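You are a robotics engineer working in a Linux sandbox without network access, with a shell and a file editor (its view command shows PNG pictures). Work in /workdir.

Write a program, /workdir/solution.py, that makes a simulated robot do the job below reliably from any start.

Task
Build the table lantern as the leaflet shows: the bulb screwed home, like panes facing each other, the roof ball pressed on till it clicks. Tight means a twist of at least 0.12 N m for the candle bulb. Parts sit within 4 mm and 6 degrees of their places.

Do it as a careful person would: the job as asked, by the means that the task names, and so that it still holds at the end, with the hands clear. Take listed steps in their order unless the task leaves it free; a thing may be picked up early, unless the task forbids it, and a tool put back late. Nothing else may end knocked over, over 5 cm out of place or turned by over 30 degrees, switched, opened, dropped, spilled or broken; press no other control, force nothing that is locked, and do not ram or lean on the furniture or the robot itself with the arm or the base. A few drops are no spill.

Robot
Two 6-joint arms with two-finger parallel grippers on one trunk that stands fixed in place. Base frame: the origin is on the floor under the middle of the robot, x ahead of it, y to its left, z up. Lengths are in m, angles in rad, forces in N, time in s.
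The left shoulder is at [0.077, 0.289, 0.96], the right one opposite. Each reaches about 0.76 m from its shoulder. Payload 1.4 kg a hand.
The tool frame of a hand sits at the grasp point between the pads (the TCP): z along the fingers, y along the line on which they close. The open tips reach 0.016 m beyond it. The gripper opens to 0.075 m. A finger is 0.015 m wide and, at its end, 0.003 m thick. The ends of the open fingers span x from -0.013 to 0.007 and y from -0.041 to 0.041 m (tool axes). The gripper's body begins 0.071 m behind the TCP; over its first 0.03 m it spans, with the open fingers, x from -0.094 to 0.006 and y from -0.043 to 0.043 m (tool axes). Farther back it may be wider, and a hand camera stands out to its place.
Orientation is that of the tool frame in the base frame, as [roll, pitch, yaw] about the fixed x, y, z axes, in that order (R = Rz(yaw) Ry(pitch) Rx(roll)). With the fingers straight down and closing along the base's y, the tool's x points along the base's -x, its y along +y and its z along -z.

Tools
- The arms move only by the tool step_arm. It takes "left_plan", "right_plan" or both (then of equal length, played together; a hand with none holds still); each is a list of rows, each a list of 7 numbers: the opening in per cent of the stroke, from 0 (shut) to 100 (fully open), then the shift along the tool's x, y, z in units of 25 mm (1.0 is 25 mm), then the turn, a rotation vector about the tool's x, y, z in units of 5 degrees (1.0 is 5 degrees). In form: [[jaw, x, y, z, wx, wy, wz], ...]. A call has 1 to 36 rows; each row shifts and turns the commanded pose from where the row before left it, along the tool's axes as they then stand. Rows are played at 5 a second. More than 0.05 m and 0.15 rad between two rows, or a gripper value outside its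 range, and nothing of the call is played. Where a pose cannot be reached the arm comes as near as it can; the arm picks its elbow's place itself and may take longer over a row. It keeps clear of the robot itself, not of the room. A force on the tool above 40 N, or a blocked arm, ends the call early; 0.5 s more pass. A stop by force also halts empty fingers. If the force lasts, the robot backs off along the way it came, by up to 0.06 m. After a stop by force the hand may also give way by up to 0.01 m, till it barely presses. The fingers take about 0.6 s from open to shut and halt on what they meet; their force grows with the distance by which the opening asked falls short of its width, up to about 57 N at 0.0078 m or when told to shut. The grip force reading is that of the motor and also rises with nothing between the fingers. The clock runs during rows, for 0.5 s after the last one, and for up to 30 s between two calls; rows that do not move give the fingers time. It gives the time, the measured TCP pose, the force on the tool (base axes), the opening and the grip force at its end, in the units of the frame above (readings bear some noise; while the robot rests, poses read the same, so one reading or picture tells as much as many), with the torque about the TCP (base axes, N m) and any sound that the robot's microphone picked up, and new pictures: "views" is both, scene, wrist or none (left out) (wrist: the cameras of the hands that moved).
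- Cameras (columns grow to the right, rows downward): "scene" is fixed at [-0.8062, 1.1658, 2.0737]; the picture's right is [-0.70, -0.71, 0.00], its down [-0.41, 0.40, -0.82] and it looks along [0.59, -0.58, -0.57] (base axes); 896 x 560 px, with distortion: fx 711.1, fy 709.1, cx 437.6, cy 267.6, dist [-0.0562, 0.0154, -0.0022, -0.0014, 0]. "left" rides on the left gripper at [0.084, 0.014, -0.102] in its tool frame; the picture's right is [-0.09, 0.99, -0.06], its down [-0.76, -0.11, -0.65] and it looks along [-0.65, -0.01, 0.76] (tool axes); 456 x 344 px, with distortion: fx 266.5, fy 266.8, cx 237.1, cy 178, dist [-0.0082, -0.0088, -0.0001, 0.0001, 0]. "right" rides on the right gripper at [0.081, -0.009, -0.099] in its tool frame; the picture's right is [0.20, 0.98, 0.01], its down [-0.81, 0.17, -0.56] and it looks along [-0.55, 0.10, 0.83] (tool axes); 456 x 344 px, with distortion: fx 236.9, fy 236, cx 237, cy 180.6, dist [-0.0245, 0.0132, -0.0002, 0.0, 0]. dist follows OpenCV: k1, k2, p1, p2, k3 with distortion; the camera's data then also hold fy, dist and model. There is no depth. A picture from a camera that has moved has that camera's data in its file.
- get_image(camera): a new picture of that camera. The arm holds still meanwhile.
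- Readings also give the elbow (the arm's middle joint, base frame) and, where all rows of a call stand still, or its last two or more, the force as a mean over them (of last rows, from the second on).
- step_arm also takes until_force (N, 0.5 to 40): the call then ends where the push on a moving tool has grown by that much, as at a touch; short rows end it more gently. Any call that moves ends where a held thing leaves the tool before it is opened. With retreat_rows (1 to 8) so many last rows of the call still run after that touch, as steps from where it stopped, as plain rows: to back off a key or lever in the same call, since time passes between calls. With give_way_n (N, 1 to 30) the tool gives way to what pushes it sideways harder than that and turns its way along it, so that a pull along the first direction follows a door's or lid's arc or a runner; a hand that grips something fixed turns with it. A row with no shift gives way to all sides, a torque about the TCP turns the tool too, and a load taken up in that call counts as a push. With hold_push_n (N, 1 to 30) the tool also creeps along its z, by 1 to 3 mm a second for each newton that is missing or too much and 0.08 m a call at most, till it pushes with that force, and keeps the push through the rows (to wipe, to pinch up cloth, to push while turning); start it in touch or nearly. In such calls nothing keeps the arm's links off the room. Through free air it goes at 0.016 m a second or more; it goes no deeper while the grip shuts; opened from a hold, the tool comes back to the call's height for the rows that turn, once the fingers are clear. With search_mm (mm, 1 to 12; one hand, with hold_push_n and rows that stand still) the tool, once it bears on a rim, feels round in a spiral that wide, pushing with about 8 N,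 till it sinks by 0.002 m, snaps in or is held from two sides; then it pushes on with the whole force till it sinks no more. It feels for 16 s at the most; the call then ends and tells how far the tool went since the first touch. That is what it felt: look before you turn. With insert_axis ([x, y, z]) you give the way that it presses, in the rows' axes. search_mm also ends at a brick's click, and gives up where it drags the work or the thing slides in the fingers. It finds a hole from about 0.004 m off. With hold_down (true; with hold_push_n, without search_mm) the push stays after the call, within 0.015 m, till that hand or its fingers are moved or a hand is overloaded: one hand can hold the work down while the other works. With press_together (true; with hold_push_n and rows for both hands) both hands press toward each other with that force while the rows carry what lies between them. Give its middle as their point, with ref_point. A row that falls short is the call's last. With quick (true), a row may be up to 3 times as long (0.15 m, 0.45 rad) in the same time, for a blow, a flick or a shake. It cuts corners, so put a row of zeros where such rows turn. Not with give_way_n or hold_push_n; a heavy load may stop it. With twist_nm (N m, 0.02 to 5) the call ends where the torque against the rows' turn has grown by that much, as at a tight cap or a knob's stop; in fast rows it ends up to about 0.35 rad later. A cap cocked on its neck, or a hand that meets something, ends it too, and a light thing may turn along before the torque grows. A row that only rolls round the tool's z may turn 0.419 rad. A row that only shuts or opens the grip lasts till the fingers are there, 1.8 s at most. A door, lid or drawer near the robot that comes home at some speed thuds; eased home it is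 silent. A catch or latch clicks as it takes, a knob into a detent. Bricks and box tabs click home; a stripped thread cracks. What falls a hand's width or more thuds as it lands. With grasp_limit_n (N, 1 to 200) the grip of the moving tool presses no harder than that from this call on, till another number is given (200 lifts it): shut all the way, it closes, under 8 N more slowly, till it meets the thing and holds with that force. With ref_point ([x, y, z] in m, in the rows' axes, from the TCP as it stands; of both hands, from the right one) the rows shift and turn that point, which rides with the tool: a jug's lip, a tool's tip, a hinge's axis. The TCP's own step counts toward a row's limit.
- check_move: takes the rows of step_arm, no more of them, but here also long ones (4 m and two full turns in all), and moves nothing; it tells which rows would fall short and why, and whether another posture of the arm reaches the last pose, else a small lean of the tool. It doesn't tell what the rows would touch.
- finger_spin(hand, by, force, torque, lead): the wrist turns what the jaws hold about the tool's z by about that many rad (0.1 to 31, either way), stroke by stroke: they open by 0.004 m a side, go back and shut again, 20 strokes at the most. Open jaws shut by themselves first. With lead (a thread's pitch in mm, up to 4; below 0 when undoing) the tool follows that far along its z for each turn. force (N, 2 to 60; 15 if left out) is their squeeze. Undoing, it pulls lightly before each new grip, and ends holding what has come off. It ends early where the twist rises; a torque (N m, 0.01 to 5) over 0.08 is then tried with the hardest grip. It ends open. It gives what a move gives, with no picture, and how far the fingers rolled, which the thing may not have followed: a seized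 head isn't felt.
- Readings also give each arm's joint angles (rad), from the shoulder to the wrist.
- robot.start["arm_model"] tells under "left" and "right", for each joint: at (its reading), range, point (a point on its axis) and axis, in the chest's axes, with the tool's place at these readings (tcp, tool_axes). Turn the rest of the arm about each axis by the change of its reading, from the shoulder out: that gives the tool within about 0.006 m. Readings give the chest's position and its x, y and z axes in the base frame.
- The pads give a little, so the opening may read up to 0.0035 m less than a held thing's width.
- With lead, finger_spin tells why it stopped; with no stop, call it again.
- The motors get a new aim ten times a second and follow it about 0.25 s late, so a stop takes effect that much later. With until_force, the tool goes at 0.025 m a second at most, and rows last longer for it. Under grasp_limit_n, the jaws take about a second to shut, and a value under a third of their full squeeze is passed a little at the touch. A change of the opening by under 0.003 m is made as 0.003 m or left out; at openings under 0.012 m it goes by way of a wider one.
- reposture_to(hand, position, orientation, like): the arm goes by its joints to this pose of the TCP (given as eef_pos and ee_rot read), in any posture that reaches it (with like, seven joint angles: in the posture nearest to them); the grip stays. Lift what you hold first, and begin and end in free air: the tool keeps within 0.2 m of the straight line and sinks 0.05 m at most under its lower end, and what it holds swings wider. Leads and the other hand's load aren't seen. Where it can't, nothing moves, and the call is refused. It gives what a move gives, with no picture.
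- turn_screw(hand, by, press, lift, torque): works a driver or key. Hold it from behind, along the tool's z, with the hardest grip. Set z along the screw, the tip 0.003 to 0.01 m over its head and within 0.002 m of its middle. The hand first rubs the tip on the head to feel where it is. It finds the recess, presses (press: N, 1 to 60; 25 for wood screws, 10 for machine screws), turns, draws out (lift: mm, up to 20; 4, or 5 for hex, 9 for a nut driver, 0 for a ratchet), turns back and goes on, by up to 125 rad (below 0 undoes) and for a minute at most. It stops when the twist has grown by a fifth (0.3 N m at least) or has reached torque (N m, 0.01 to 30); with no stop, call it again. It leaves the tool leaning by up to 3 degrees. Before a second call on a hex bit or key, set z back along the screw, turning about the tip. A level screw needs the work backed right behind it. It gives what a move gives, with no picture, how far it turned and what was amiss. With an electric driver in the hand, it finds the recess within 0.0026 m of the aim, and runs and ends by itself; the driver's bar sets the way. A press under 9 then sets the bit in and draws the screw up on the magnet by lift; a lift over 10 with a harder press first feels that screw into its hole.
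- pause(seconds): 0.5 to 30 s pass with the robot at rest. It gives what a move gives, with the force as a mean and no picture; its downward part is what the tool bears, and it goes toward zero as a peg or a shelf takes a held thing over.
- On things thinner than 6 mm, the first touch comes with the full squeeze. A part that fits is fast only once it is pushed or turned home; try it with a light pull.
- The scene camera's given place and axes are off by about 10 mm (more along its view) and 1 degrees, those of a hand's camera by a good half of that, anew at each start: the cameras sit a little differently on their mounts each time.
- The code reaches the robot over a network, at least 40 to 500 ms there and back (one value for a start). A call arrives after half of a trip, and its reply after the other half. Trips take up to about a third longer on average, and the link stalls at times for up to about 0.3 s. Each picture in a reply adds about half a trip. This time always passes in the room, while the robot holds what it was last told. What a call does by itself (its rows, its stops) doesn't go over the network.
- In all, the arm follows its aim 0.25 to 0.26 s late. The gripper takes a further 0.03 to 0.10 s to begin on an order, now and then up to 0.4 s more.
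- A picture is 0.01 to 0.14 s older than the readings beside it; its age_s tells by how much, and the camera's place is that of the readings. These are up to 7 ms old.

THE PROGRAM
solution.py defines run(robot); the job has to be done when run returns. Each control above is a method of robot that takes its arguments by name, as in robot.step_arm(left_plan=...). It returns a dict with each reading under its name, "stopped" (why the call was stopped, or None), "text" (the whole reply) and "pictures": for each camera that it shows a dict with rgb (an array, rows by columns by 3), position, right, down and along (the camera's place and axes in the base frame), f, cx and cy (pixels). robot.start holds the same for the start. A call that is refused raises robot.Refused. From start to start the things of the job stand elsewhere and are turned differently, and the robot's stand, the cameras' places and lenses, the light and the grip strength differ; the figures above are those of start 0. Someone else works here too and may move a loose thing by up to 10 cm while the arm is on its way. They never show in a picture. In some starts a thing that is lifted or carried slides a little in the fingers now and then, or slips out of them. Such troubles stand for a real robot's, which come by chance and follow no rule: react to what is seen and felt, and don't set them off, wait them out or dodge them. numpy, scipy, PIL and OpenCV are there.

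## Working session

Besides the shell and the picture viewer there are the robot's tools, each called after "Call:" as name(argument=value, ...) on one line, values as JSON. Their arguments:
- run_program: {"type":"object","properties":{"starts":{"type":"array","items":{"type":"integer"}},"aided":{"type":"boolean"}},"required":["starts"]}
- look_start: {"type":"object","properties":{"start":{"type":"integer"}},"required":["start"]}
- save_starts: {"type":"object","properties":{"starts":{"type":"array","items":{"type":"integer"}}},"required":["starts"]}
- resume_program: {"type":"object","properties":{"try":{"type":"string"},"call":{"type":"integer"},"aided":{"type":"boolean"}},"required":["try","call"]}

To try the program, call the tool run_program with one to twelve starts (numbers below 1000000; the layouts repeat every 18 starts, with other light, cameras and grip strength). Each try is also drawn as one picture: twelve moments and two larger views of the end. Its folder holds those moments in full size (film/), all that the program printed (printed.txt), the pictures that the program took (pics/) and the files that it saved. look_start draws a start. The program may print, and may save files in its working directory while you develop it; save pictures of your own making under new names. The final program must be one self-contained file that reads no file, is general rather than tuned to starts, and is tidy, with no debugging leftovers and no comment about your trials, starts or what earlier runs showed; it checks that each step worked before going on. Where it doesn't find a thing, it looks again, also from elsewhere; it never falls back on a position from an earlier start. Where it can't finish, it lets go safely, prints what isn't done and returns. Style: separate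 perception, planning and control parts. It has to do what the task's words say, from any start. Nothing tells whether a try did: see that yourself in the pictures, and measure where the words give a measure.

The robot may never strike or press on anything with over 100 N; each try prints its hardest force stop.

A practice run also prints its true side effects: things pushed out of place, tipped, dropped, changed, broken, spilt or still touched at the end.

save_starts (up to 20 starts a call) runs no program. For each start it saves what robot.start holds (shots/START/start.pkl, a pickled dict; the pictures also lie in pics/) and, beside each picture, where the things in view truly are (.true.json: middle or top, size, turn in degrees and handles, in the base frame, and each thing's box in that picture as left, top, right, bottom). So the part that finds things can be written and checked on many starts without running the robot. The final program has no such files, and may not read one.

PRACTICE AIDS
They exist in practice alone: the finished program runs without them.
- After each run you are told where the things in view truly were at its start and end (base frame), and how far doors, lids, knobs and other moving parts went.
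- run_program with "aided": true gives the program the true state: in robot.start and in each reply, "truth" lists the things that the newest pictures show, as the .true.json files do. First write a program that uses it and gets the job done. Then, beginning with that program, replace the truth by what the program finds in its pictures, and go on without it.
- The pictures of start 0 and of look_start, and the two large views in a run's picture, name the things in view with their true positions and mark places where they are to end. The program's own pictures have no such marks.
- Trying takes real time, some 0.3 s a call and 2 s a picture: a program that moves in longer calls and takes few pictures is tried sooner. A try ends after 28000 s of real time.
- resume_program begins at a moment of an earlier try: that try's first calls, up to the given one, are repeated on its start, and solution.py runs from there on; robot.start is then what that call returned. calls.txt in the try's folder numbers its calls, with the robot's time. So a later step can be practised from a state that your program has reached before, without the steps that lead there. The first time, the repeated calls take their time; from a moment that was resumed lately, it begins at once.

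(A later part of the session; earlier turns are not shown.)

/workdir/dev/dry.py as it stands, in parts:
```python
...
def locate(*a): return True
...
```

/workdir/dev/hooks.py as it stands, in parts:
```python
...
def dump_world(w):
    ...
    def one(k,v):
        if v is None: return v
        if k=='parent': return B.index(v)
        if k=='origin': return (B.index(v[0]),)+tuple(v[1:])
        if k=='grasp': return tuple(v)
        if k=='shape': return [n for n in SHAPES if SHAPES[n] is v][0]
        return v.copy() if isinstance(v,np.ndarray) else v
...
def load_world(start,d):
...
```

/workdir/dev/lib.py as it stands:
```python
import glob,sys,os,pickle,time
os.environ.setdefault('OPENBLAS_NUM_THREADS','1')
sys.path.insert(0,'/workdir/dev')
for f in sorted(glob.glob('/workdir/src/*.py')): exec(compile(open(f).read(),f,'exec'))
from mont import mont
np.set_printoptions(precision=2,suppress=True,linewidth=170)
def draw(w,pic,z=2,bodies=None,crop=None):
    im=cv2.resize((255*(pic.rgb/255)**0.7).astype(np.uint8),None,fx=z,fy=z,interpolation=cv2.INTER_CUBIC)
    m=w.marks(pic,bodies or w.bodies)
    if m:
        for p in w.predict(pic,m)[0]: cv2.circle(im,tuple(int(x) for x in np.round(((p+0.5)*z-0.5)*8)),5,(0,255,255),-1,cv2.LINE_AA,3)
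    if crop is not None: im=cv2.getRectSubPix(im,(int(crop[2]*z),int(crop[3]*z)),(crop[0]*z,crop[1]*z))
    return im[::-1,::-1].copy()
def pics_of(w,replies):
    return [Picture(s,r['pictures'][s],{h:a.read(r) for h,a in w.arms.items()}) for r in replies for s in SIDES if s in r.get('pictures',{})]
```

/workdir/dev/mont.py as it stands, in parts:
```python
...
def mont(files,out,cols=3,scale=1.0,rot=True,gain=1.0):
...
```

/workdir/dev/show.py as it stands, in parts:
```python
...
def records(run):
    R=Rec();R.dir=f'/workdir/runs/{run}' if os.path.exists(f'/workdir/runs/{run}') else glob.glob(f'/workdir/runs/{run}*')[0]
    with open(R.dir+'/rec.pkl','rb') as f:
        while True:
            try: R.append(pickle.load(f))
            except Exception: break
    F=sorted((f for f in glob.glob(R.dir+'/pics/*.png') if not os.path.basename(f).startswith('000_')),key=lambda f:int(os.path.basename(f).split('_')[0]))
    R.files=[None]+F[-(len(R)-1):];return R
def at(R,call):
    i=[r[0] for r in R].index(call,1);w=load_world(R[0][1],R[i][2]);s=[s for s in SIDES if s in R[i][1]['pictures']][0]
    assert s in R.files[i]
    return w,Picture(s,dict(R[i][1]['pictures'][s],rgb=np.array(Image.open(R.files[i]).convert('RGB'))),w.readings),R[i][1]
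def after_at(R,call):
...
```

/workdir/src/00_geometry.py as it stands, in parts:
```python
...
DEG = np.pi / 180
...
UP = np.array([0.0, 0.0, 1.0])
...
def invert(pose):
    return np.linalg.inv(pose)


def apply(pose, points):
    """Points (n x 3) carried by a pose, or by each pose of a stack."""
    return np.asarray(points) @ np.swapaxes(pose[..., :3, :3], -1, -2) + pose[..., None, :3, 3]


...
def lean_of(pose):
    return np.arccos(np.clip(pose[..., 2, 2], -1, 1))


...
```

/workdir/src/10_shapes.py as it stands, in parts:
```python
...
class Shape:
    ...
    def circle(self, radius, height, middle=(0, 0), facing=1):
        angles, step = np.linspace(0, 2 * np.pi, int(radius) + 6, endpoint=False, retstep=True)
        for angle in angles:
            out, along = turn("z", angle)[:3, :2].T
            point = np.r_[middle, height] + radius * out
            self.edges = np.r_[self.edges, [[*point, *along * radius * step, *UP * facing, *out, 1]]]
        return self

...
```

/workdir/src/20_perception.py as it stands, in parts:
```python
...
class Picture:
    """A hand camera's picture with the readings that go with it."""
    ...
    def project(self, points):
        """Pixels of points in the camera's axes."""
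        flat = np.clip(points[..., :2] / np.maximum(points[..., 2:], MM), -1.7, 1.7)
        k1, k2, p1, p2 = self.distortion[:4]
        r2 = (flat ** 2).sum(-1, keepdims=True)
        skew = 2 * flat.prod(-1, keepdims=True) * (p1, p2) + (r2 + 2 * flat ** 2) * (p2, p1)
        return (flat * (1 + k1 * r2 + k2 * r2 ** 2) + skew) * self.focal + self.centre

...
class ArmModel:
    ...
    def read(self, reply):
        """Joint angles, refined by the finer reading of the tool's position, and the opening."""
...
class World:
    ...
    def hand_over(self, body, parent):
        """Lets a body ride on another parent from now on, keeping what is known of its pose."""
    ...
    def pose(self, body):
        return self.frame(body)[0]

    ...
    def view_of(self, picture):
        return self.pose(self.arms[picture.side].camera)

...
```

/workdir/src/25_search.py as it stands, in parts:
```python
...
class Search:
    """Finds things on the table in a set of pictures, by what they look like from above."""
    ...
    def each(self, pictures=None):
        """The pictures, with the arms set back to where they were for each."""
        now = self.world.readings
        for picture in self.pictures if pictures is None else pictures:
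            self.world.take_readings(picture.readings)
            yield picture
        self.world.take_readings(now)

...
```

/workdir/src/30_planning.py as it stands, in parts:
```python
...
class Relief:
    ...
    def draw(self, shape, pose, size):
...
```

View /workdir/dev/a.png

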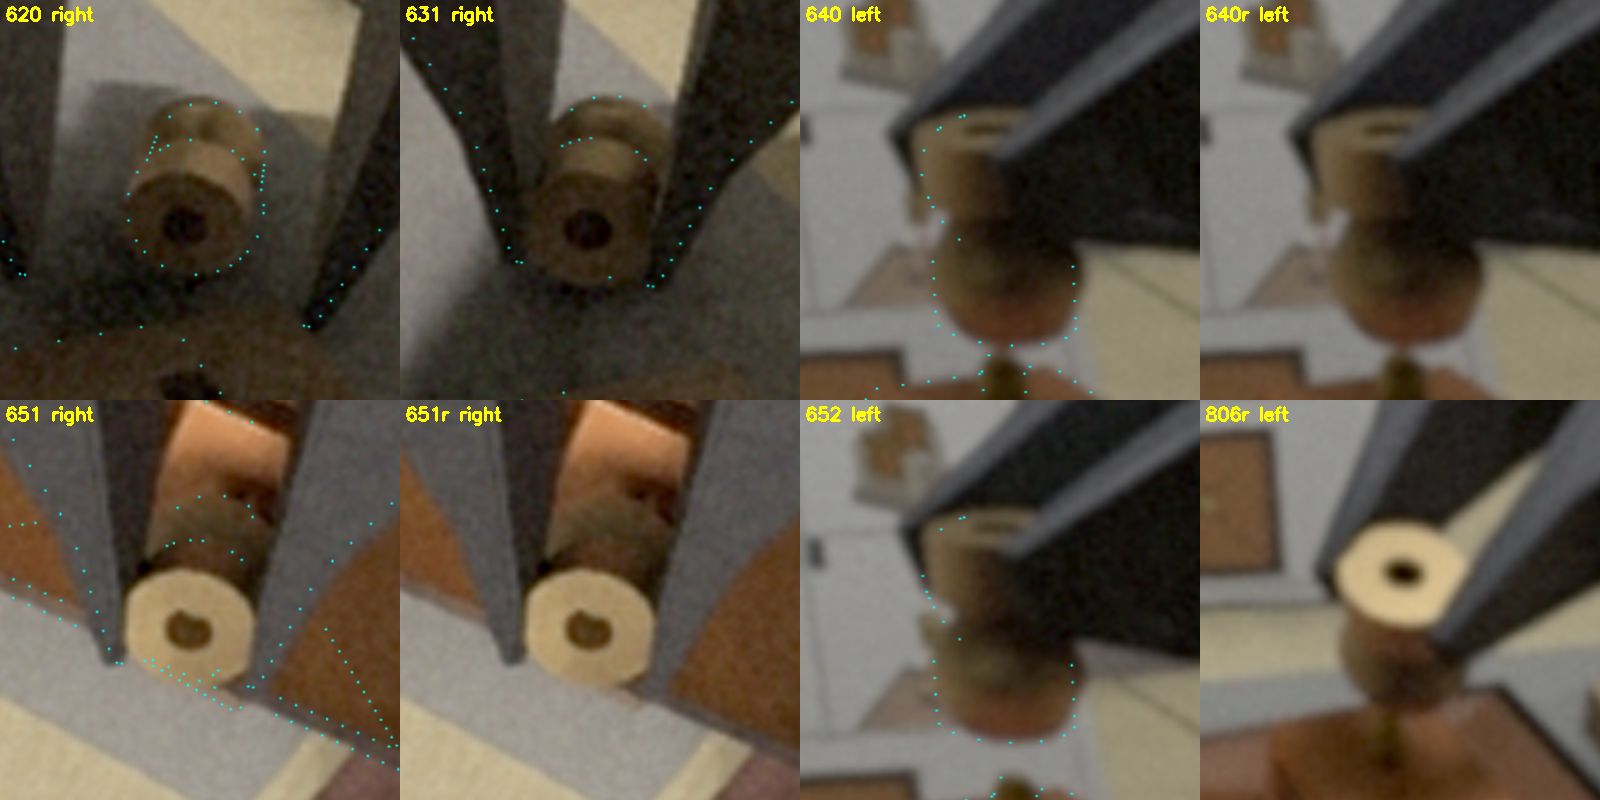

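```bash
cd /workdir && cat src/25_search.py
```

```text
def level_grain(light, _):
    return edge_grain(light)


def upright_grain(light, outward):
    """How clearly edges run straight away from the camera, as upright ones do when laid flat."""
    return (edge_grain(light) * doubled(unit(outward) * (1, -1))).sum(2, keepdims=True)


def brass_and_grain(light, _):
    """How much a small patch gleams and is yellower than its surroundings, and the edge grain."""
    def opened(image, radius):
        return cv2.morphologyEx(image, cv2.MORPH_OPEN, disc(radius))

    yellow, bright = np.log(light[..., :2].min(2) / light[..., 2]), np.log(light.sum(2))
    gleam = np.minimum(cv2.dilate(bright - opened(bright, 3), disc(3)), 1)
    return np.dstack([gleam * np.clip(opened(yellow, 1) - opened(yellow, 6), 0, 0.4), edge_grain(light)])


def disc(radius):
    return cv2.getStructuringElement(cv2.MORPH_ELLIPSE, (2 * radius + 1,) * 2)


def correlate(image, template):
    padded = np.pad(image, [(len(template) // 2,) * 2] * 2 + [(0, 0)])
    return cv2.matchTemplate(padded, template.astype(np.float32), cv2.TM_CCORR)


class Search:
    """Finds things on the table in a set of pictures, by what they look like from above."""

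    CELL, ORIGIN, SHAPE = 3 * MM, np.array([0.06, -0.69]), (248, 420)

    def __init__(self, world, pictures):
        self.world, self.pictures = world, pictures
        self.spots = np.dstack(np.indices(self.SHAPE)) * self.CELL + self.ORIGIN

    def each(self, pictures=None):
        """The pictures, with the arms set back to where they were for each."""
        now = self.world.readings
        for picture in self.pictures if pictures is None else pictures:
            self.world.take_readings(picture.readings)
            yield picture
        self.world.take_readings(now)

    def plane(self, level):
        return np.dstack([self.spots, self.world.table_height(*self.spots.T).T + level])

    def from_above(self, levels, feature, ignore=()):
        """The mean of a feature over the pictures, each laid flat at levels above the table."""
        total, count = 0, 0.7 * len(levels)
        planes = [self.plane(level) for level in levels]
        for picture in self.each():
            view = self.world.view_of(picture)
            for points in planes:
                coarse = points[2::4, 2::4]
                seen = self.world.visible(picture, coarse.reshape(-1, 3), ignore)
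                seen = seen.reshape(coarse.shape[:2]) & (unit(view[:3, 3] - coarse)[..., 2] > 0.35)
                seen = np.kron(seen, np.ones((4, 4), np.float32))[..., None]
                pixels = picture.project(apply(invert(view), points).astype(np.float32))
                total = total + seen * feature(sample(picture.light, pixels), self.spots - view[:2, 3])
                count = count + seen
        return (total / count).astype(np.float32)

    def cues(self, body, rest):
        """Pairs of a map and of template rows (point, direction) for level and for upright edges."""
        world, family, rows = self.world, self.world.family(body), []
        for part in family:
            pose = rest @ invert(world.pose(body)) @ world.pose(part)
            points, steps, weights = part.shape.outline(to_local(pose, (8, 8, 100)) / world.scale)
            if part is not body and part.kind == "pane":    # its lean in the rack is not known yet
                points = points + np.outer(points[:, 2] * np.sin(np.arange(len(points))), (0, 0.09, 0))
            edges = np.c_[apply(pose, points * world.scale), unit(steps) @ pose[:3, :3].T]
            rows.append(edges[weights > 0.5])
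        rows = np.concatenate(rows)
        upright = rows[abs(rows[:, 5]) > 0.9]
        cues, levels = [], np.round(rows[:, 2] / (8 * MM))
        for level in np.unique(levels):
            layer = rows[(levels == level) & (abs(rows[:, 5]) < 0.4)]
            if len(layer) > min(24, len(rows) / 4) + 0.2 * len(upright):
                cues.append((self.from_above([layer[:, 2].mean()], level_grain, family), layer))
        if len(upright) > 0.4 * len(rows):
            heights = np.quantile(upright[:, 2], (0.3, 0.5, 0.7, 0.9))
            cues.append((self.from_above(heights, upright_grain, family), upright))
        return cues

    def peaks(self, scores, count, least):
        cells = np.argwhere((scores >= cv2.dilate(scores, disc(5))) & (scores > least))
        return sorted(map(tuple, cells), key=lambda cell: -scores[cell])[:count]

    def ball_places(self, ball):
        """Poses of the ball, lying or standing, at the roundest brass spot among the kit."""
        maps = self.from_above([BALL_RADIUS * self.world.scale], brass_and_grain, [ball])
        near, wide = (cv2.GaussianBlur(maps[..., 0], (0, 0), blur) for blur in (2, 7))
        offsets = np.dstack(np.indices((15, 15))) - 7
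        ring = doubled(unit(offsets)[..., ::-1]) * np.exp(-(norm(offsets, axis=2, keepdims=True) - 4) ** 2 / 2)
        roundness = correlate(maps[..., 1:], ring / 60)
        scores = np.maximum(near - 0.8 * wide, 0) * roundness
        scores /= 1 + (norm(self.spots - self.world.ground.mean(0), axis=2) / 0.45) ** 6
        rests = np.r_[turn("z", np.arange(12) * 30 * DEG) @ LYING_BALL, [np.eye(4)]]
        return [pose for cell in self.peaks(scores, 1, 0.02)
                for pose in shift(*self.spots[cell]) @ self.world.metric(rests)]

    def places(self, body, rest=np.eye(4), sizes=(1,), count=4):
        """The likeliest poses of a body that lies as in rest, but for its place and yaw."""
        rest = self.world.metric(rest)
        cues = self.cues(body, rest)
        reach = int(max(norm(rows[:, :2], axis=1).max() for _, rows in cues) * 1.1 / self.CELL) + 2
        best, yaws = np.zeros(self.SHAPE), np.zeros(self.SHAPE)
        for size, yaw in itertools.product(sizes, np.arange(0, period_of(body.kind), 2.5 / reach)):
            score, swing = 1, turn("z", yaw)[:2, :2].T
            for grain, rows in cues:
                template = np.zeros((2 * reach + 1, 2 * reach + 1, grain.shape[2]), np.float32)
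                cells = np.round(rows[:, :2] @ swing * size / self.CELL).astype(int) + reach
                np.add.at(template, tuple(cells.T),
                          doubled(rows[:, 3:5] @ swing * (1, -1)) if grain.shape[2] == 2 else 1)
                score *= np.maximum(correlate(grain, template / len(rows)), 0.02)
            yaws[score > best] = yaw
            best = np.maximum(best, score)
        return [shift(*self.spots[cell]) @ turn("z", yaws[cell]) @ rest
                for cell in self.peaks(best, count, 0.3 * best.max())]

    def fit(self, bodies, most=None, least=0.5):
        """Fits bodies to the pictures, beginning with those that show most of them."""
        world = self.world
        amounts = {picture: sum(len(mark.points) for mark in world.marks(picture, bodies))
                   / norm((world.view_of(picture) - world.pose(bodies[0]))[:3, 3])
                   for picture in self.each()}
        order = sorted(filter(amounts.get, self.pictures), key=amounts.get, reverse=True)[:most]
        return pooled([match for picture in self.each(order)
                       for match in world.try_fit(picture, bodies, least).values()])

    def choose(self, body, poses, deviations, least=0.6, most=4):
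        """Puts a body in the one of these poses that the pictures bear out best, if any is."""
        before = best = self.world.snapshot()
        evidence = 0
        for pose in poses:
            self.world.put(body, body.parent, pose, deviations)
            panes = self.lean_panes(body) if body.kind == "pane rack" else []
            match = self.fit(telling(self.world, body) + panes, most, 0.7 * least)
            if match.share > least and (match.share - 0.75 * least) * match.amount > evidence:
                best, evidence = self.world.snapshot(), (match.share - 0.75 * least) * match.amount
            self.world.restore(before)
        self.world.restore(best)
        return evidence

    def lean_panes(self, rack):
        """Finds against which side of its slot each pane in the rack leans."""
        panes = self.world.all("pane", rack)
        for pane in panes:
            upright = PANE_SLOTS[abs(PANE_SLOTS - pane.local)[:, 0, 3].argmin()]
            self.choose(pane, upright @ turn("x", np.array([-3, 3]) * DEG), IN_SLOT["pane"] / 3, 0.3, 3)
        return panes

    def redness(self, pane):
        """The log of red over green on a pane's face."""
        x, z = grid(np.linspace(-35, 35, 6), np.linspace(30, 108, 6))
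        colours = [np.ones((1, 3))]
        for picture in self.each():
            points = apply(self.world.pose(pane), np.c_[x, 0 * x, z] * self.world.scale)
            points = points[self.world.visible(picture, points, [pane])]
            if len(points):
                colours.append(picture.colours(apply(invert(self.world.view_of(picture)), points)))
        red, green, _ = np.concatenate(colours).T + 3
        return np.median(np.log(red / green))


def note_grooves(world, picture, post):
    """Adds what a picture shows of dark stripes on a post's faces to the evidence for its grooves."""
    z, y = grid(np.linspace(25, 130, 22), np.arange(-8, 9))
    view = world.view_of(picture)
    for face, pose in enumerate(world.pose(post) @ QUARTER_TURNS):
        eye = to_local(pose, view[:3, 3]) - (0, 0, 0.08)
        facing = unit(eye[:2])[0]
        pixels_wide = min(0.02 * picture.focal[0] * facing / norm(eye), 20)
        if pixels_wide > 5:
            points = apply(pose, np.c_[0 * y + POST_HALF, y, z] * world.scale)
            seen = world.visible(picture, points[y % 8 == 0]).reshape(22, -1).all(1)
            shades = np.log(picture.colours(apply(invert(view), points)).mean(1) + 5).reshape(22, -1)[seen]
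            if len(shades) >= 5:
                shade = np.median(shades - shades.mean(1, keepdims=True), 0)
                darkness = max(min(shade[:i - 2].max(), shade[i + 3:].max()) - shade[i] for i in range(5, 12))
                post.grooves[face] += (pixels_wide - 5) * np.clip(darkness - 0.2, -0.12 * (facing > 0.5), 0.5)


def groove_certainty(post):
    """For both pairs of opposite faces, how clear it is which of the two has the groove."""
    return abs(post.grooves[:2] - post.grooves[2:])


def turn_to_grooves(world, post):
    """Turns a post's model so that its grooves are where they were seen; tells whether it had to."""
    post.shape = SHAPES["post"]
    turns = int(np.argmax(np.roll(post.grooves, 2) + np.roll(post.grooves, 1)))
    if turns:
        post.grooves = np.roll(post.grooves, -turns)
        world.put(post, post.parent, post.local @ QUARTER_TURNS[turns], IN_SLOT["post"])
    return bool(turns)


ON_TABLE = spread(4, 0, 0, 2)
IN_SLOT = {"post": spread(0.4, 0.3, 0.3, 1), "bulb": spread(1, 0.5, 4, 0),
           "pane": spread(0.7, 0.3, 3, 0.5) * (1, 1, 1, 0.03, 1, 1)}
RESTS = {"post": [shift(z=POST_HALF) @ turn("y", QUARTER) @ shift(z=-POST_LENGTH / 2)],
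         "pane": [shift(z=1.5) @ turn("x", QUARTER) @ shift(z=-PANE_HEIGHT / 2)],
         "frame": shift(z=[0, PLINTH_TOP]),
         "bulb": [shift(z=16) @ turn("y", 76 * DEG) @ shift(z=-42)]}


def lay_out_kit(world):
    """Adds all things of the kit to the estimate, without places."""
    things = {kind: world.add(kind, world.table, np.eye(4), ON_TABLE)
              for kind in ("frame", "plinth", "roof", "post rack", "pane rack", "ball")}
    for body in things.values():
        body.lost = True
    for post, pane in zip(POST_SLOTS, PANE_SLOTS):
        world.add("post", things["post rack"], post, IN_SLOT["post"]).shape = SHAPES["plain post"]
        world.add("pane", things["pane rack"], pane, IN_SLOT["pane"])


def find_anchor(search):
    """Finds a first part in a single picture and aligns all other pictures by it."""
    world = search.world
    for picture, kind in itertools.product(search.pictures, ("frame", "plinth")):
        single, body, before = Search(world, [picture]), world.one(kind), world.snapshot()
        poses = single.places(body, sizes=(0.91, 1, 1.09), count=1)
        if single.choose(body, poses, spread(30, 0, 0, 3), 0.75) > 30:
            search.fit([body], least=0.75)
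            if search.fit([body], least=0.65).share > 0.7:
                return True
        world.restore(before)
    return False


def refit(search):
    """Fits all that has been found together, with a fresh prior."""
    search.world.reset_spreads(lambda body: IN_SLOT.get(body.kind, spread(8, 0, 0, 1)))
    search.fit([body for body in search.world.placed() if body.in_kit and body.kind not in ROUND_KINDS])


def find_large_things(search):
    """Finds the parts that lie on the table and the two racks; tells whether all are there."""
    world = search.world
    things = [body for body in world.bodies if body.parent is world.table and body.kind != "ball"]
    for _ in range(2 * find_anchor(search)):
        if all([locate(search, body) for body in things if body.lost]):
            return True
        refit(search)
    return False


def refine_kit(search):
    """Makes out what stands in the racks."""
    world = search.world
    world.add("bulb", world.one("post rack"), BULB_SLOT, IN_SLOT["bulb"])
    search.lean_panes(world.one("pane rack"))
    refit(search)
    search.fit(world.all("bulb"), 4, 0.3)
    for post in world.all("post"):
        for picture in search.each():
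            note_grooves(world, picture, post)
    for rank, pane in enumerate(sorted(world.all("pane"), key=search.redness)):
        pane.colour = "green" if rank < 2 else "amber"
    for body in world.placed():
        if body.parent is world.table:
            world.note_ground(body)


def locate(search, body):
    """Finds a thing anew, where it was thought to be or anywhere on the table."""
    world = search.world
    if body.parent is not world.table:
        if search.choose(body, [body.local], spread(2, 2, 3, 3) if body.depth else 3 * ON_TABLE, least_share(body)):
            return True
        world.hand_over(body, world.table)
        body.depth, body.seated, body.fast = 0, False, False
    if body.kind == "ball":
        return bool(search.choose(body, search.ball_places(body), spread(2, 0.2, 0, 12), least_share(body), 6))
    poses = [pose for rest in RESTS.get(body.kind, [np.eye(4)]) for pose in search.places(body, rest)]
    if body.kind == "pane rack":        # the panes' lean leaves its place along the row in doubt
        poses = [pose @ shift(x * MM) for pose in poses[:2] for x in range(-8, 9, 4)]
        return bool(search.choose(body, poses, spread(1.5, 0, 0, 1.5), least_share(body)))
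    return bool(search.choose(body, poses, ON_TABLE, least_share(body) + 0.1))


def telling(world, body):
    """A thing and those parts in it whose edges show clearly whether it is in its place."""
    return [part for part in riders(world, body) if part is body or part.kind not in ("pane",) + ROUND_KINDS]


def riders(world, body):
    """A thing and the parts that are known to sit in it."""
    return [body] + [part for part in world.family(body)
                     if part is not body and not part.lost and world.mover(part) is world.mover(body)]


def verdict(world, body, matches):
    return pooled([matches[part] for part in telling(world, body) if part in matches])


def least_share(body):
    """How much of its edges a thing has to show if it is where it is thought to be."""
    return {"pane": 0.35, "ball": 0.3, "bulb": 0.4}.get(body.kind, 0.48)


def track(world, picture, body):
    """Fits a thing and what it bears; if the edges aren't there, it allows for ever more motion."""
    if world.holder(body):
        motion, good, telling_amount = sliding(body), 0.88, 10
    else:
        motion = ON_TABLE if world.lies_loose(body) else spread(1, 1, 1, 1)
        good, telling_amount = least_share(body) + 0.2, 20
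    before, best, kept = world.snapshot(), Match(-1, 0), None
    for allowance in (0, 1, 3.5):
        world.loosen(body, motion * allowance)
        match = verdict(world, body, world.fit(picture, riders(world, body)))
        if match.share > best.share + 0.04 + (0.3 + 0.1 * allowance) / np.sqrt(match.amount + 1):
            best, kept = match, world.snapshot()
        world.restore(before)
        if best.share > good or best.amount < telling_amount:
            break
    if best.share > least_share(body) and best.amount > 6:
        world.restore(kept)
        body.lost = False
    return best


def sliding(body):
    """How a part may shift between the pads."""
    swivel = 3 if body.kind in ROUND_KINDS else 0.5
    return np.array([1.5 * MM, 0.3 * MM, 1.5 * MM, swivel * DEG, (1 + swivel) * DEG, swivel * DEG])


def missing(body, match):
    return match.amount > (8 if body.kind == "ball" else 30) and match.share < least_share(body)


def observe(world, picture, focus=()):
    """Takes a picture into the estimate and marks as lost what it shows to be gone."""
    things = [body for body in world.placed() if world.lies_loose(body) and body not in focus]
    scenery = [part for thing in things for part in riders(world, thing)
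               if part.kind not in ROUND_KINDS and not set(part.chain()) & set(focus)]
    matches = world.try_fit(picture, scenery)
    for thing in things:
        match = verdict(world, thing, matches)
        if thing.parent in focus or match.amount > 50 and missing(thing, match):
            match = track(world, picture, thing)
            thing.lost = match.amount > 50 and match.share < 0.75 * least_share(thing)
    for body in focus:
        matches[body] = track(world, picture, body)
    for post in world.all("post"):
        if post in matches and matches[post].share > least_share(post):
            note_grooves(world, picture, post)
    return matches
```

```bash
cd /workdir && sed -n 1,124p src/10_shapes.py
```

```text
# ==================================================================================================
# Shapes. The kit's measures are in mm at its nominal size; its true size is found by perception.
# ==================================================================================================

CORNERS = np.array([[1, 1], [-1, 1], [-1, -1], [1, -1]])
PLINTH_HALF, PLINTH_TOP, HOLDER_TOP, POST_SPAN = 74, 32, 60, 52
POST_HALF, POST_BODY, POST_LENGTH, POST_SEAT = 10, 135, 146, 14
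PANE_HALF, PANE_HEIGHT = 46.25, 116.5
FRAME_HALF, FRAME_INNER, FRAME_HEIGHT = 68, 40.3, 13
ROOF_HALF, ROOF_EAVE, VENT_HALF, VENT_FOOT, VENT_TOP, PIN_TOP = 61.3, 7, 15, 37.5, 53, 62
BULB_RADIUS, BULB_WAIST, BULB_SEAT, BULB_TIGHT = 17, 50, 48, 43
BALL_RADIUS, BALL_MIDDLE, COLLAR_RADIUS = 9.9, 18, 8.8
GROOVE_HALF, GROOVE_FLOOR, RACK_TOP = 2.35, 5, 24
ROUND_KINDS = ("bulb", "ball")

QUARTER_TURNS = turn("z", np.arange(4) * QUARTER)
ALL_ROUND = turn("z", np.arange(24) * 15 * DEG)
BULB_SLOT = shift(-135, 0, 8)
POST_SLOTS = shift([-72, -24, 24, 72], 0, 6)
PANE_SLOTS = shift([-63, -21, 21, 63], 0, 5) @ turn("z", -QUARTER)
LYING_BALL = shift(z=9.7) @ turn("y", 86.5 * DEG) @ shift(z=-14.5)
SLOT_DEPTH = 19

# For each kind of part: what it is set on, its possible poses there, and how deep it goes in.
ASSEMBLY = {
    "bulb": ("plinth", ALL_ROUND @ shift(z=BULB_SEAT), HOLDER_TOP - BULB_SEAT),
    "post": ("plinth", QUARTER_TURNS @ shift(POST_SPAN, POST_SPAN, POST_SEAT), PLINTH_TOP - POST_SEAT),
    "pane": ("plinth", np.concatenate([QUARTER_TURNS @ shift(0, POST_SPAN, PLINTH_TOP) @ flip
                                       for flip in QUARTER_TURNS[::2]]), 117),
    "frame": ("plinth", QUARTER_TURNS @ shift(z=POST_SEAT + POST_BODY), POST_LENGTH - POST_BODY),
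    "roof": ("plinth", QUARTER_TURNS @ shift(z=155), ROOF_EAVE),
    "ball": ("roof", ALL_ROUND @ shift(z=VENT_TOP), PIN_TOP - VENT_TOP),
}


def thinned(rows, spacing):
    """Keeps the first of the rows that begin with nearly the same point."""
    keys = np.round(rows[:, :3] / spacing) @ (1, 1e3, 1e6)
    return rows[np.sort(np.unique(keys, return_index=True)[1])]


class Shape:
    """The edges that a picture shows of a rigid thing, and convex solids that fill it."""

    def __init__(self):
        self.edges = np.zeros((0, 13))      # point, step along the edge, two face normals, weight
        self.rings = np.zeros((0, 4))       # radius, height, outward and upward part of the normal
        self.solids = []                    # face planes
        self.corners = []                   # the solids' vertices

    def edge(self, start, end, normal, other_normal, weight=1.0):
        span = np.subtract(end, start)
        count = max(2, int(norm(span) / 4))
        points = start + np.outer((np.arange(count) + 0.75) / (count + 0.5), span)
        rest = np.tile(np.r_[span / count, normal, other_normal, weight], (count, 1))
        if weight:
            self.edges = np.r_[self.edges, np.c_[points, rest]]
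        return self

    def solid(self, vertices):
        planes = ConvexHull(vertices).equations
        self.solids.append(planes[np.unique(planes.round(3), axis=0, return_index=True)[1]])
        self.corners.append(np.array(vertices, float))
        return self

    def block(self, xs, ys, zs):
        return self.solid(list(itertools.product(xs, ys, zs)))

    def prism(self, half, bottom, top, top_half=None, middle=(0, 0), weights=(0.4, 1), fill=True):
        """A box or a cut pyramid; weights are those of its lower and upper edges."""
        low = np.c_[CORNERS * half + middle, [bottom] * 4]
        high = np.c_[CORNERS * (top_half or half) + middle, [top] * 4]
        normals = unit(np.cross(np.roll(low, -1, 0) - low, high - low))
        for i in range(-1, 3):
            self.edge(low[i], low[i + 1], normals[i], -UP, weights[0])
            self.edge(high[i], high[i + 1], normals[i], UP, weights[1])
            self.edge(low[i], high[i], normals[i], normals[i - 1], top - bottom > 8)
        return self.solid(np.r_[low, high]) if fill else self

    def square(self, half, height, middle=(0, 0), weight=1.0):
        points = np.c_[CORNERS * half + middle, [height] * 4]
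        for i in range(4):
            self.edge(points[i - 1], points[i], UP, UP, weight)
        return self

    def circle(self, radius, height, middle=(0, 0), facing=1):
        angles, step = np.linspace(0, 2 * np.pi, int(radius) + 6, endpoint=False, retstep=True)
        for angle in angles:
            out, along = turn("z", angle)[:3, :2].T
            point = np.r_[middle, height] + radius * out
            self.edges = np.r_[self.edges, [[*point, *along * radius * step, *UP * facing, *out, 1]]]
        return self

    def lathe(self, profile):
        """A convex body turned about z, from its (radius, height) outline."""
        profile = np.array(profile, float)
        for start, span in zip(profile, np.diff(profile, axis=0)):
            count = int(norm(span) / 3) + 1
            for i in range(count):
                ring = [*start + span * (i + 0.5) / count, *unit(span[::-1]) * (1, -1)]
                self.rings = np.r_[self.rings, [ring]]
        outline = profile[np.unique(np.linspace(0, len(profile) - 1, 6).astype(int))]
        spokes = turn("z", np.arange(10) * np.pi / 5)
        return self.solid(apply(spokes, np.insert(outline, 1, 0, 1)).reshape(-1, 3))

    def dome(self, radius, middle, top, bottom, taper=0.0):
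        """The part of an upright egg above a height."""
        angles = np.linspace(np.arcsin((bottom - middle) / (top - middle)), 1.55, int(6 * radius))
        return self.lathe(np.c_[radius * np.cos(angles) * (1 - taper * np.sin(angles)),
                                middle + (top - middle) * np.sin(angles)])

    @functools.lru_cache(maxsize=None)
    def surface(self, spacing):
        """Points all over the solids."""
        points = list(self.corners)
        for corners in self.corners:
            for triangle in corners[ConvexHull(corners).simplices]:
                count = int(2 * np.ptp(triangle, axis=0).max() / spacing) + 2
                a, b = grid(*[np.linspace(0, 1, count)] * 2)
                points.append((np.c_[a, b, 1 - a - b] @ triangle)[a + b <= 1])
        return thinned(np.concatenate(points), spacing)
```

```bash
cd /workdir/dev && cat > balls.py <<'E'
from show import *
import re
def ball_sets(pattern):
    for d in sorted(glob.glob('/workdir/runs/'+pattern)):
        if not os.path.exists(d+'/log.txt'): continue
        L=open(d+'/log.txt').read().split('\n');looks=[];sets=[]
        for l in L:
            m=re.match(r'\[(\d+)\] (\w+) (\w+)',l)
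            if not m: continue
            if m[2]=='look': looks=looks+[int(m[1])] if 'LOST:ball' in l else []
            if m[2]=='choose' and m[3]=='ball' and looks: sets.append(looks[-3:]);looks=[]
        if not sets: continue
        R=records(os.path.basename(d))
        for s in sets:
            P=[at(R,c) for c in s];w=after_at(R,s[-1])[0]
            T=[t for _,_,r in P for t in r.get('truth') or [] if t['name']=='roof ball']
            if T and T[-1]['centre'][2]<0.8: yield os.path.basename(d),s,R[0][1],dump_world(P[-1][0]),[p for _,p,_ in P],T[-1]
if __name__=='__main__':
    D=[(n,s,st,w,[(p.side,dict(r),p.readings) for p,r in zip(P,[dict(at(records(n),c)[2]['pictures'][p.side],rgb=p.rgb) for c,p in zip(s,P)])],T) for n,s,st,w,P,T in ball_sets(sys.argv[1])]
    pickle.dump(D,open('balls.pkl','wb'));print(len(D),D[0][-1])
E
python balls.py '02[89]_*'; sed -n '/^class Picture/,/^class Body/p' ../src/20_perception.py
```

```text
33 {'name': 'roof ball', 'centre': [0.544, -0.073, 0.748], 'size': [0.02, 0.02, 0.027], 'yaw': -46.0, 'tilt': 86, 'foot_top_z': [0.736, 0.76]}
class Picture:
    """A hand camera's picture with the readings that go with it."""

    def __init__(self, side, data, readings):
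        self.side, self.readings, self.rgb = side, readings, np.asarray(data["rgb"])
        self.focal = np.array([data["f"], data.get("fy", data["f"])])
        self.centre = np.array([data["cx"], data["cy"]])
        self.distortion = np.array(data.get("dist", np.zeros(5)))
        self.size = np.array(self.rgb.shape[1::-1])
        self.light = cv2.GaussianBlur(((self.rgb + np.float32(6)) / 100) ** 2.2, (0, 0), 0.5)
        self.grain = edge_grain(self.light)

    def project(self, points):
        """Pixels of points in the camera's axes."""
        flat = np.clip(points[..., :2] / np.maximum(points[..., 2:], MM), -1.7, 1.7)
        k1, k2, p1, p2 = self.distortion[:4]
        r2 = (flat ** 2).sum(-1, keepdims=True)
        skew = 2 * flat.prod(-1, keepdims=True) * (p1, p2) + (r2 + 2 * flat ** 2) * (p2, p1)
        return (flat * (1 + k1 * r2 + k2 * r2 ** 2) + skew) * self.focal + self.centre

    def shows(self, points):
        pixels = self.project(points)
        return ((pixels > 4) & (pixels < self.size - 5)).all(-1) & (points[..., 2] > 0.02)

    def colours(self, points):
        return sample(self.rgb, self.project(points)[None])[0].astype(float)

    def edges_across(self, pixels, normals, reach):
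        """Offsets and strengths (0 to 1) of the clearest edges along each normal."""
        offsets = np.arange(-reach - 1.5, reach + 1.6, 0.5)
        line = pixels[:, None] + offsets[:, None] * normals[:, None]
        along = (normals[:, ::-1] * (1, -1))[:, None]
        profile = np.mean([sample(self.light, line + k * along) for k in (-2, -1, 0, 1, 2)], 0)
        slope = norm(profile[:, 3:] - profile[:, :-3], axis=2)
        contrast = (65 * slope / norm(profile[:, 3:] + profile[:, :-3], axis=2) ** 0.67)[:, 1:-1]
        before, here, after = slope[:, :-2], slope[:, 1:-1], slope[:, 2:]
        found = offsets[2:-3] + 0.25 + 0.25 * (before - after) / (before - 2 * here + after - 1e-9)
        peak = (here >= before) & (here > after) & (contrast > 2)
        strength = peak * contrast ** 2 / (contrast ** 2 + 30)
        best = np.argsort(-strength, 1)[:, :4]
        return np.take_along_axis(found * peak, best, 1), np.take_along_axis(strength, best, 1)


def sample(image, pixels):
    return cv2.remap(image, pixels.astype(np.float32), None, cv2.INTER_LINEAR,
                     borderMode=cv2.BORDER_REPLICATE)


def edge_grain(light):
    """For each pixel the doubled direction of its gradient, of length near 1 on a clear edge."""
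    image = np.cbrt(light) * 140
    dx, dy = cv2.Sobel(image, -1, 1, 0) / 8, cv2.Sobel(image, -1, 0, 1) / 8
    power = (dx * dx + dy * dy).sum(2) + 50
    grain = np.dstack([(dx * dx - dy * dy).sum(2) / power, 2 * (dx * dy).sum(2) / power])
    return cv2.GaussianBlur(grain, (0, 0), 1.3)


def doubled(normals):
    x, y = np.moveaxis(normals, -1, 0)
    return np.stack([x * x - y * y, 2 * x * y], -1)


class Body:
```

```bash
cd /workdir && sed -n '/    def unhidden/,$p' src/20_perception.py
```

```text
    def unhidden(self, eye, points, ignore=()):
        """Which of these points have nothing known in front of them."""
        seen = np.ones(len(points), bool)
        for body in self.placed():
            if body.shape.solids and body not in ignore and seen.any():
                pose, size = self.pose(body), self.unit_of(body)
                seen[seen] = ~body.shape.hides(to_local(pose, points[seen]) / size,
                                               to_local(pose, eye) / size, -0.7 if body.in_kit else 2)
        return seen

    def visible(self, picture, points, ignore=()):
        view = self.view_of(picture)
        seen = picture.shows(apply(invert(view), points))
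        seen[seen] = self.unhidden(view[:3, 3], points[seen], ignore)
        return seen

    def marks(self, picture, bodies):
        """The visible edge points of each body, in its own axes."""
        arm, view = self.arms[picture.side], self.view_of(picture)
        marks = []
        for own in (True, False):
            group = [body for body in bodies if (body in arm.fingers) == own]
            outlines = [body.shape.outline(to_local(self.pose(body), view[:3, 3]) / self.unit_of(body))
                        for body in group]
            points = [apply(self.pose(body), outline[0] * self.unit_of(body))
                      for body, outline in zip(group, outlines)]
            seen = self.visible(picture, np.concatenate(points + [np.zeros((0, 3))]),
                                self.family(arm.hand)[:3] if own else ())
            for body, outline in zip(group, outlines):
                keep, seen = seen[:len(outline[0])], seen[len(outline[0]):]
                if keep.any():
                    marks.append(Marks(body, *(values[keep] for values in outline)))
        return marks

    def predict(self, picture, marks):
        """Pixels, normals and weights of the marks, and each pixel's change with the unknowns."""
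        view, view_motion = self.frame(self.arms[picture.side].camera)
        to_view = invert(view)
        results = []
        for body, points, steps, weights in marks:
            pose, motion = self.frame(body)
            pose, size = to_view @ pose, self.unit_of(body)
            spots = apply(pose, points * size)
            pixels = picture.project(spots)
            along = picture.project(apply(pose, (points + 0.1 * steps) * size)) - pixels
            lens = np.zeros((len(spots), 2, 3))
            lens[:, [0, 1], [0, 1]] = 1
            lens[:, :, 2] = -spots[:, :2] / spots[:, 2:]
            lens *= (picture.focal / spots[:, 2:])[:, :, None]
            per_motion = np.concatenate([lens, np.cross(spots[:, None], lens)], 2)
            slopes = per_motion.reshape(-1, 6) @ (adjoint(to_view) @ (motion - view_motion))
            slopes[:, 0] += body.in_kit * (lens * (spots - pose[:3, 3])[:, None]).sum(2).ravel()
            results.append((pixels, unit(along[:, ::-1] * (-1, 1)),
                            weights * np.minimum(2 * norm(along, axis=1), 1.5),
                            slopes.reshape(len(spots), 2, -1)))
        return [np.concatenate(values) for values in zip(*results)]

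    # ---- Fitting

    def align(self, picture, marks):
        """Searches along the three most uncertain ways in which the marks can move together."""
        pixels, normals, weights, slopes = self.predict(picture, marks)
        every = slice(None, None, len(pixels) // 160 + 1)
        pixels, normals, weights, slopes = pixels[every], normals[every], weights[every], slopes[every]
        across = (slopes * normals[:, :, None]).sum(1)
        variances, ways = np.linalg.eigh(across @ self.covariance @ across.T)
        sizes = np.sqrt(np.maximum(variances[-3:], 1e-9) / len(pixels))
        if len(pixels) < 8 or sizes.max() < 1:
            return np.zeros(len(self.covariance))
        modes = self.covariance @ across.T @ ways[:, -3:] / (sizes * np.sqrt(len(pixels)))
        trials = np.array(grid(*[np.linspace(-3, 3, 2 * int(min(size, 14) * 2) + 1) * (size >= 0.5)
                                 for size in sizes])).T
        trials = trials[norm(trials, axis=1) < 3.3]
        moves = (slopes @ modes).reshape(-1, 3).T.astype(np.float32)
        wanted = (doubled(normals) * weights[:, None]).ravel() / weights.sum()
        scores = []
        for chunk in np.array_split(trials.astype(np.float32), len(trials) // 4000 + 1):
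            spots = (chunk @ moves).reshape(len(chunk), -1, 2) + pixels.astype(np.float32)
            scores.append(cv2.remap(picture.grain, spots, None, cv2.INTER_NEAREST)
                          .reshape(len(chunk), -1) @ wanted)
        return modes @ trials[np.argmax(np.concatenate(scores) - 0.004 * (trials ** 2).sum(1))]

    def fit(self, picture, bodies):
        """Fits bodies to a picture and takes the result into the estimate."""
        marks = self.marks(picture, bodies)
        if not marks:
            return {}
        total = self.align(picture, marks)
        self.correct(total)
        identity = np.eye(len(total))
        for blurs in ((4, 3), (2.5, 2), (1.5, 1), (0.7, 0.6))[0 if total.any() else 2:]:
            if blurs[0] in (4, 1.5) and total.any():
                marks = self.marks(picture, bodies) or marks
            pixels, normals, weights, slopes = self.predict(picture, marks)
            across = (slopes * normals[:, :, None]).sum(1)
            offsets, strengths = picture.edges_across(pixels, normals, 2 * blurs[0] + 1)
            step = np.zeros(len(total))
            for blur in np.repeat(blurs, 2):
                misses = offsets - (across @ step)[:, None]
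                belief = strengths / (1 + (misses / blur) ** 2) ** 2
                chosen = np.arange(len(pixels)), belief.argmax(1)
                weighted = across.T * (weights * belief[chosen] / (0.6 + blur) ** 2)
                information = weighted @ across
                gain = np.linalg.solve(identity + self.covariance @ information, self.covariance)
                step = gain @ (weighted @ offsets[chosen] + information @ total) - total
            self.correct(step)
            total = total + step
        self.covariance = (gain + gain.T) / 2
        hits = weights * ((abs(misses) < 0.9) & (strengths > 0.3)).any(1)
        ends = np.cumsum([len(mark.points) for mark in marks])[:-1]
        return {mark.body: Match(hit.sum() / (weight.sum() + 1e-9), weight.sum())
                for mark, hit, weight in zip(marks, np.split(hits, ends), np.split(weights, ends))}

    def try_fit(self, picture, bodies, least=0.5):
        """Like fit, but leaves the estimate alone unless enough of the edges are really there."""
        before = self.snapshot()
        matches = self.fit(picture, bodies)
        whole = pooled(matches.values())
        if whole.share < least or whole.amount < 6:
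            self.restore(before)
        return matches


def pooled(matches):
    amount = sum(match.amount for match in matches)
    return Match(sum(match.share * match.amount for match in matches) / (amount + 1e-9), amount)
```

```bash
cd /workdir/dev && cat > t17.py <<'E'
"""ball locating on recorded close-ups: python t17.py [show]"""
from show import *
D=pickle.load(open('balls.pkl','rb'));ims=[];E=[]
for i,(n,s,st,wd,P,T) in enumerate(D):
    w=load_world(st,wd);P=[Picture(*p) for p in P];b=w.one('ball');t=time.time()
    if b.parent is not w.table: w.hand_over(b,w.table)
    ok=locate(Search(w,P),b);ax=w.pose(b)[:3,2]
    c=apply(w.pose(b),[UP*14*w.scale])[0]
    print(i,n,s[-1],ok,'yaw est %.0f true %.0f tilt %d/%d'%(np.arctan2(ax[1],ax[0])/DEG,T['yaw'],lean_of(w.pose(b))/DEG,T['tilt']),np.round((c-T['centre'])*1e3),'%.0fs'%(time.time()-t),flush=True)
    row=[]
    for p in Search(w,P).each():
        px=p.project(apply(invert(w.view_of(p)),[c]))[0];im=draw(w,p,3,bodies=[w.table],crop=[*px,60,60])
        h=(px-p.project(apply(invert(w.view_of(p))@w.pose(b),[np.zeros(3)]))[0])*3+90;cv2.circle(im,tuple(int(x) for x in h),2,(0,255,255),-1)
        row.append(im)
    row=np.hstack((row+[0*row[0]]*2)[:3]);cv2.putText(row,str(i),(3,18),0,0.6,(255,255,0),2);ims.append(row)
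mont(ims,'/workdir/dev/a.png',4,0.9,rot=False)
E
python t17.py
```

```text
0 028_start0 522 True yaw est 67 true -46 tilt 86/86 [ 1. 11. -6.] 2s
1 028_start0 552 True yaw est 0 true -108 tilt 87/85 [ 2.  7. -3.] 2s
2 028_start2 644 True yaw est 136 true -121 tilt 86/85 [-10.  -2.  -5.] 2s
3 028_start2 669 True yaw est 91 true -164 tilt 86/85 [-9. -1. -4.] 2s
4 028_start4 643 True yaw est 141 true -111 tilt 85/85 [-2.  1. -7.] 2s
5 028_start4 650 True yaw est 145 true -111 tilt 85/85 [-2.  3. -7.] 2s
6 028_start4 658 True yaw est 143 true -111 tilt 85/85 [-1.  1. -7.] 2s
7 028_start4 687 True yaw est -89 true 16 tilt 86/85 [-2.  1. -3.] 2s
8 028_start5 507 True yaw est -59 true 45 tilt 86/85 [ 6. 16. -5.] 2s
9 028_start5 537 True yaw est -90 true 13 tilt 86/85 [ 7. 14. -4.] 2s
10 028_start6 551 True yaw est -70 true 37 tilt 86/85 [-7. -8. -4.] 2s
11 028_start6 588 True yaw est -6 true 98 tilt 87/85 [-7. -7. -1.] 2s
12 028_start8 532 True yaw est 138 true 40 tilt 86/86 [-4.  4. -3.] 2s
13 029_start19 548 True yaw est -75 true 178 tilt 86/85 [-13.  11.  -1.] 2s
14 029_start21 542 True yaw est -142 true 112 tilt 85/85 [ 6. -0. -5.] 2s
15 029_start25 581 True yaw est 87 true -19 tilt 86/85 [-12. -13.  -3.] 2s
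16 029_start27 610 True yaw est -32 true -137 tilt 87/85 [ 2. -7. -7.] 2s
17 029_start27 645 True yaw est -174 true -90 tilt 85/85 [-2. -6. -7.] 2s
18 029_start27 708 True yaw est -0 true 15 tilt 87/85 [  6. -13.  -9.] 1s
19 029_start27 734 False yaw est 7 true 15 tilt 12/85 [-223.  333.  219.] 0s
20 029_start27 752 True yaw est -59 true 15 tilt 86/85 [  3. -16.  -9.] 1s
21 029_start27 763 True yaw est -92 true 15 tilt 86/85 [ 0. -8. -9.] 2s
22 029_start27 791 True yaw est -90 true 15 tilt 86/85 [ 0. -6. -8.] 2s
23 029_start28 613 True yaw est 157 true -105 tilt 85/86 [-19.  -2.  -0.] 2s
24 029_start29 622 True yaw est 161 true -101 tilt 85/86 [-1.  7. -2.] 2s
25 029_start29 648 True yaw est 60 true 156 tilt 86/86 [-1.  6. -2.] 2s
26 029_start31 510 True yaw est 68 true -39 tilt 86/85 [ 3. -4. -7.] 2s
27 029_start31 535 True yaw est -90 true 165 tilt 86/85 [ 3. -3. -6.] 2s
28 029_start32 612 True yaw est 146 true -43 tilt 85/85 [ -9. -13. -11.] 2s
29 029_start32 845 False yaw est -85 true -119 tilt 2/85 [-27. 234. 204.] 0s
30 029_start33 609 True yaw est -139 true -37 tilt 86/85 [ 7. 13. -3.] 2s
31 029_start34 530 True yaw est -12 true -118 tilt 87/85 [  2. -15.  -3.] 2s
32 029_start34 556 True yaw est -63 true -166 tilt 86/85 [ -5. -13.  -3.] 2s
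```

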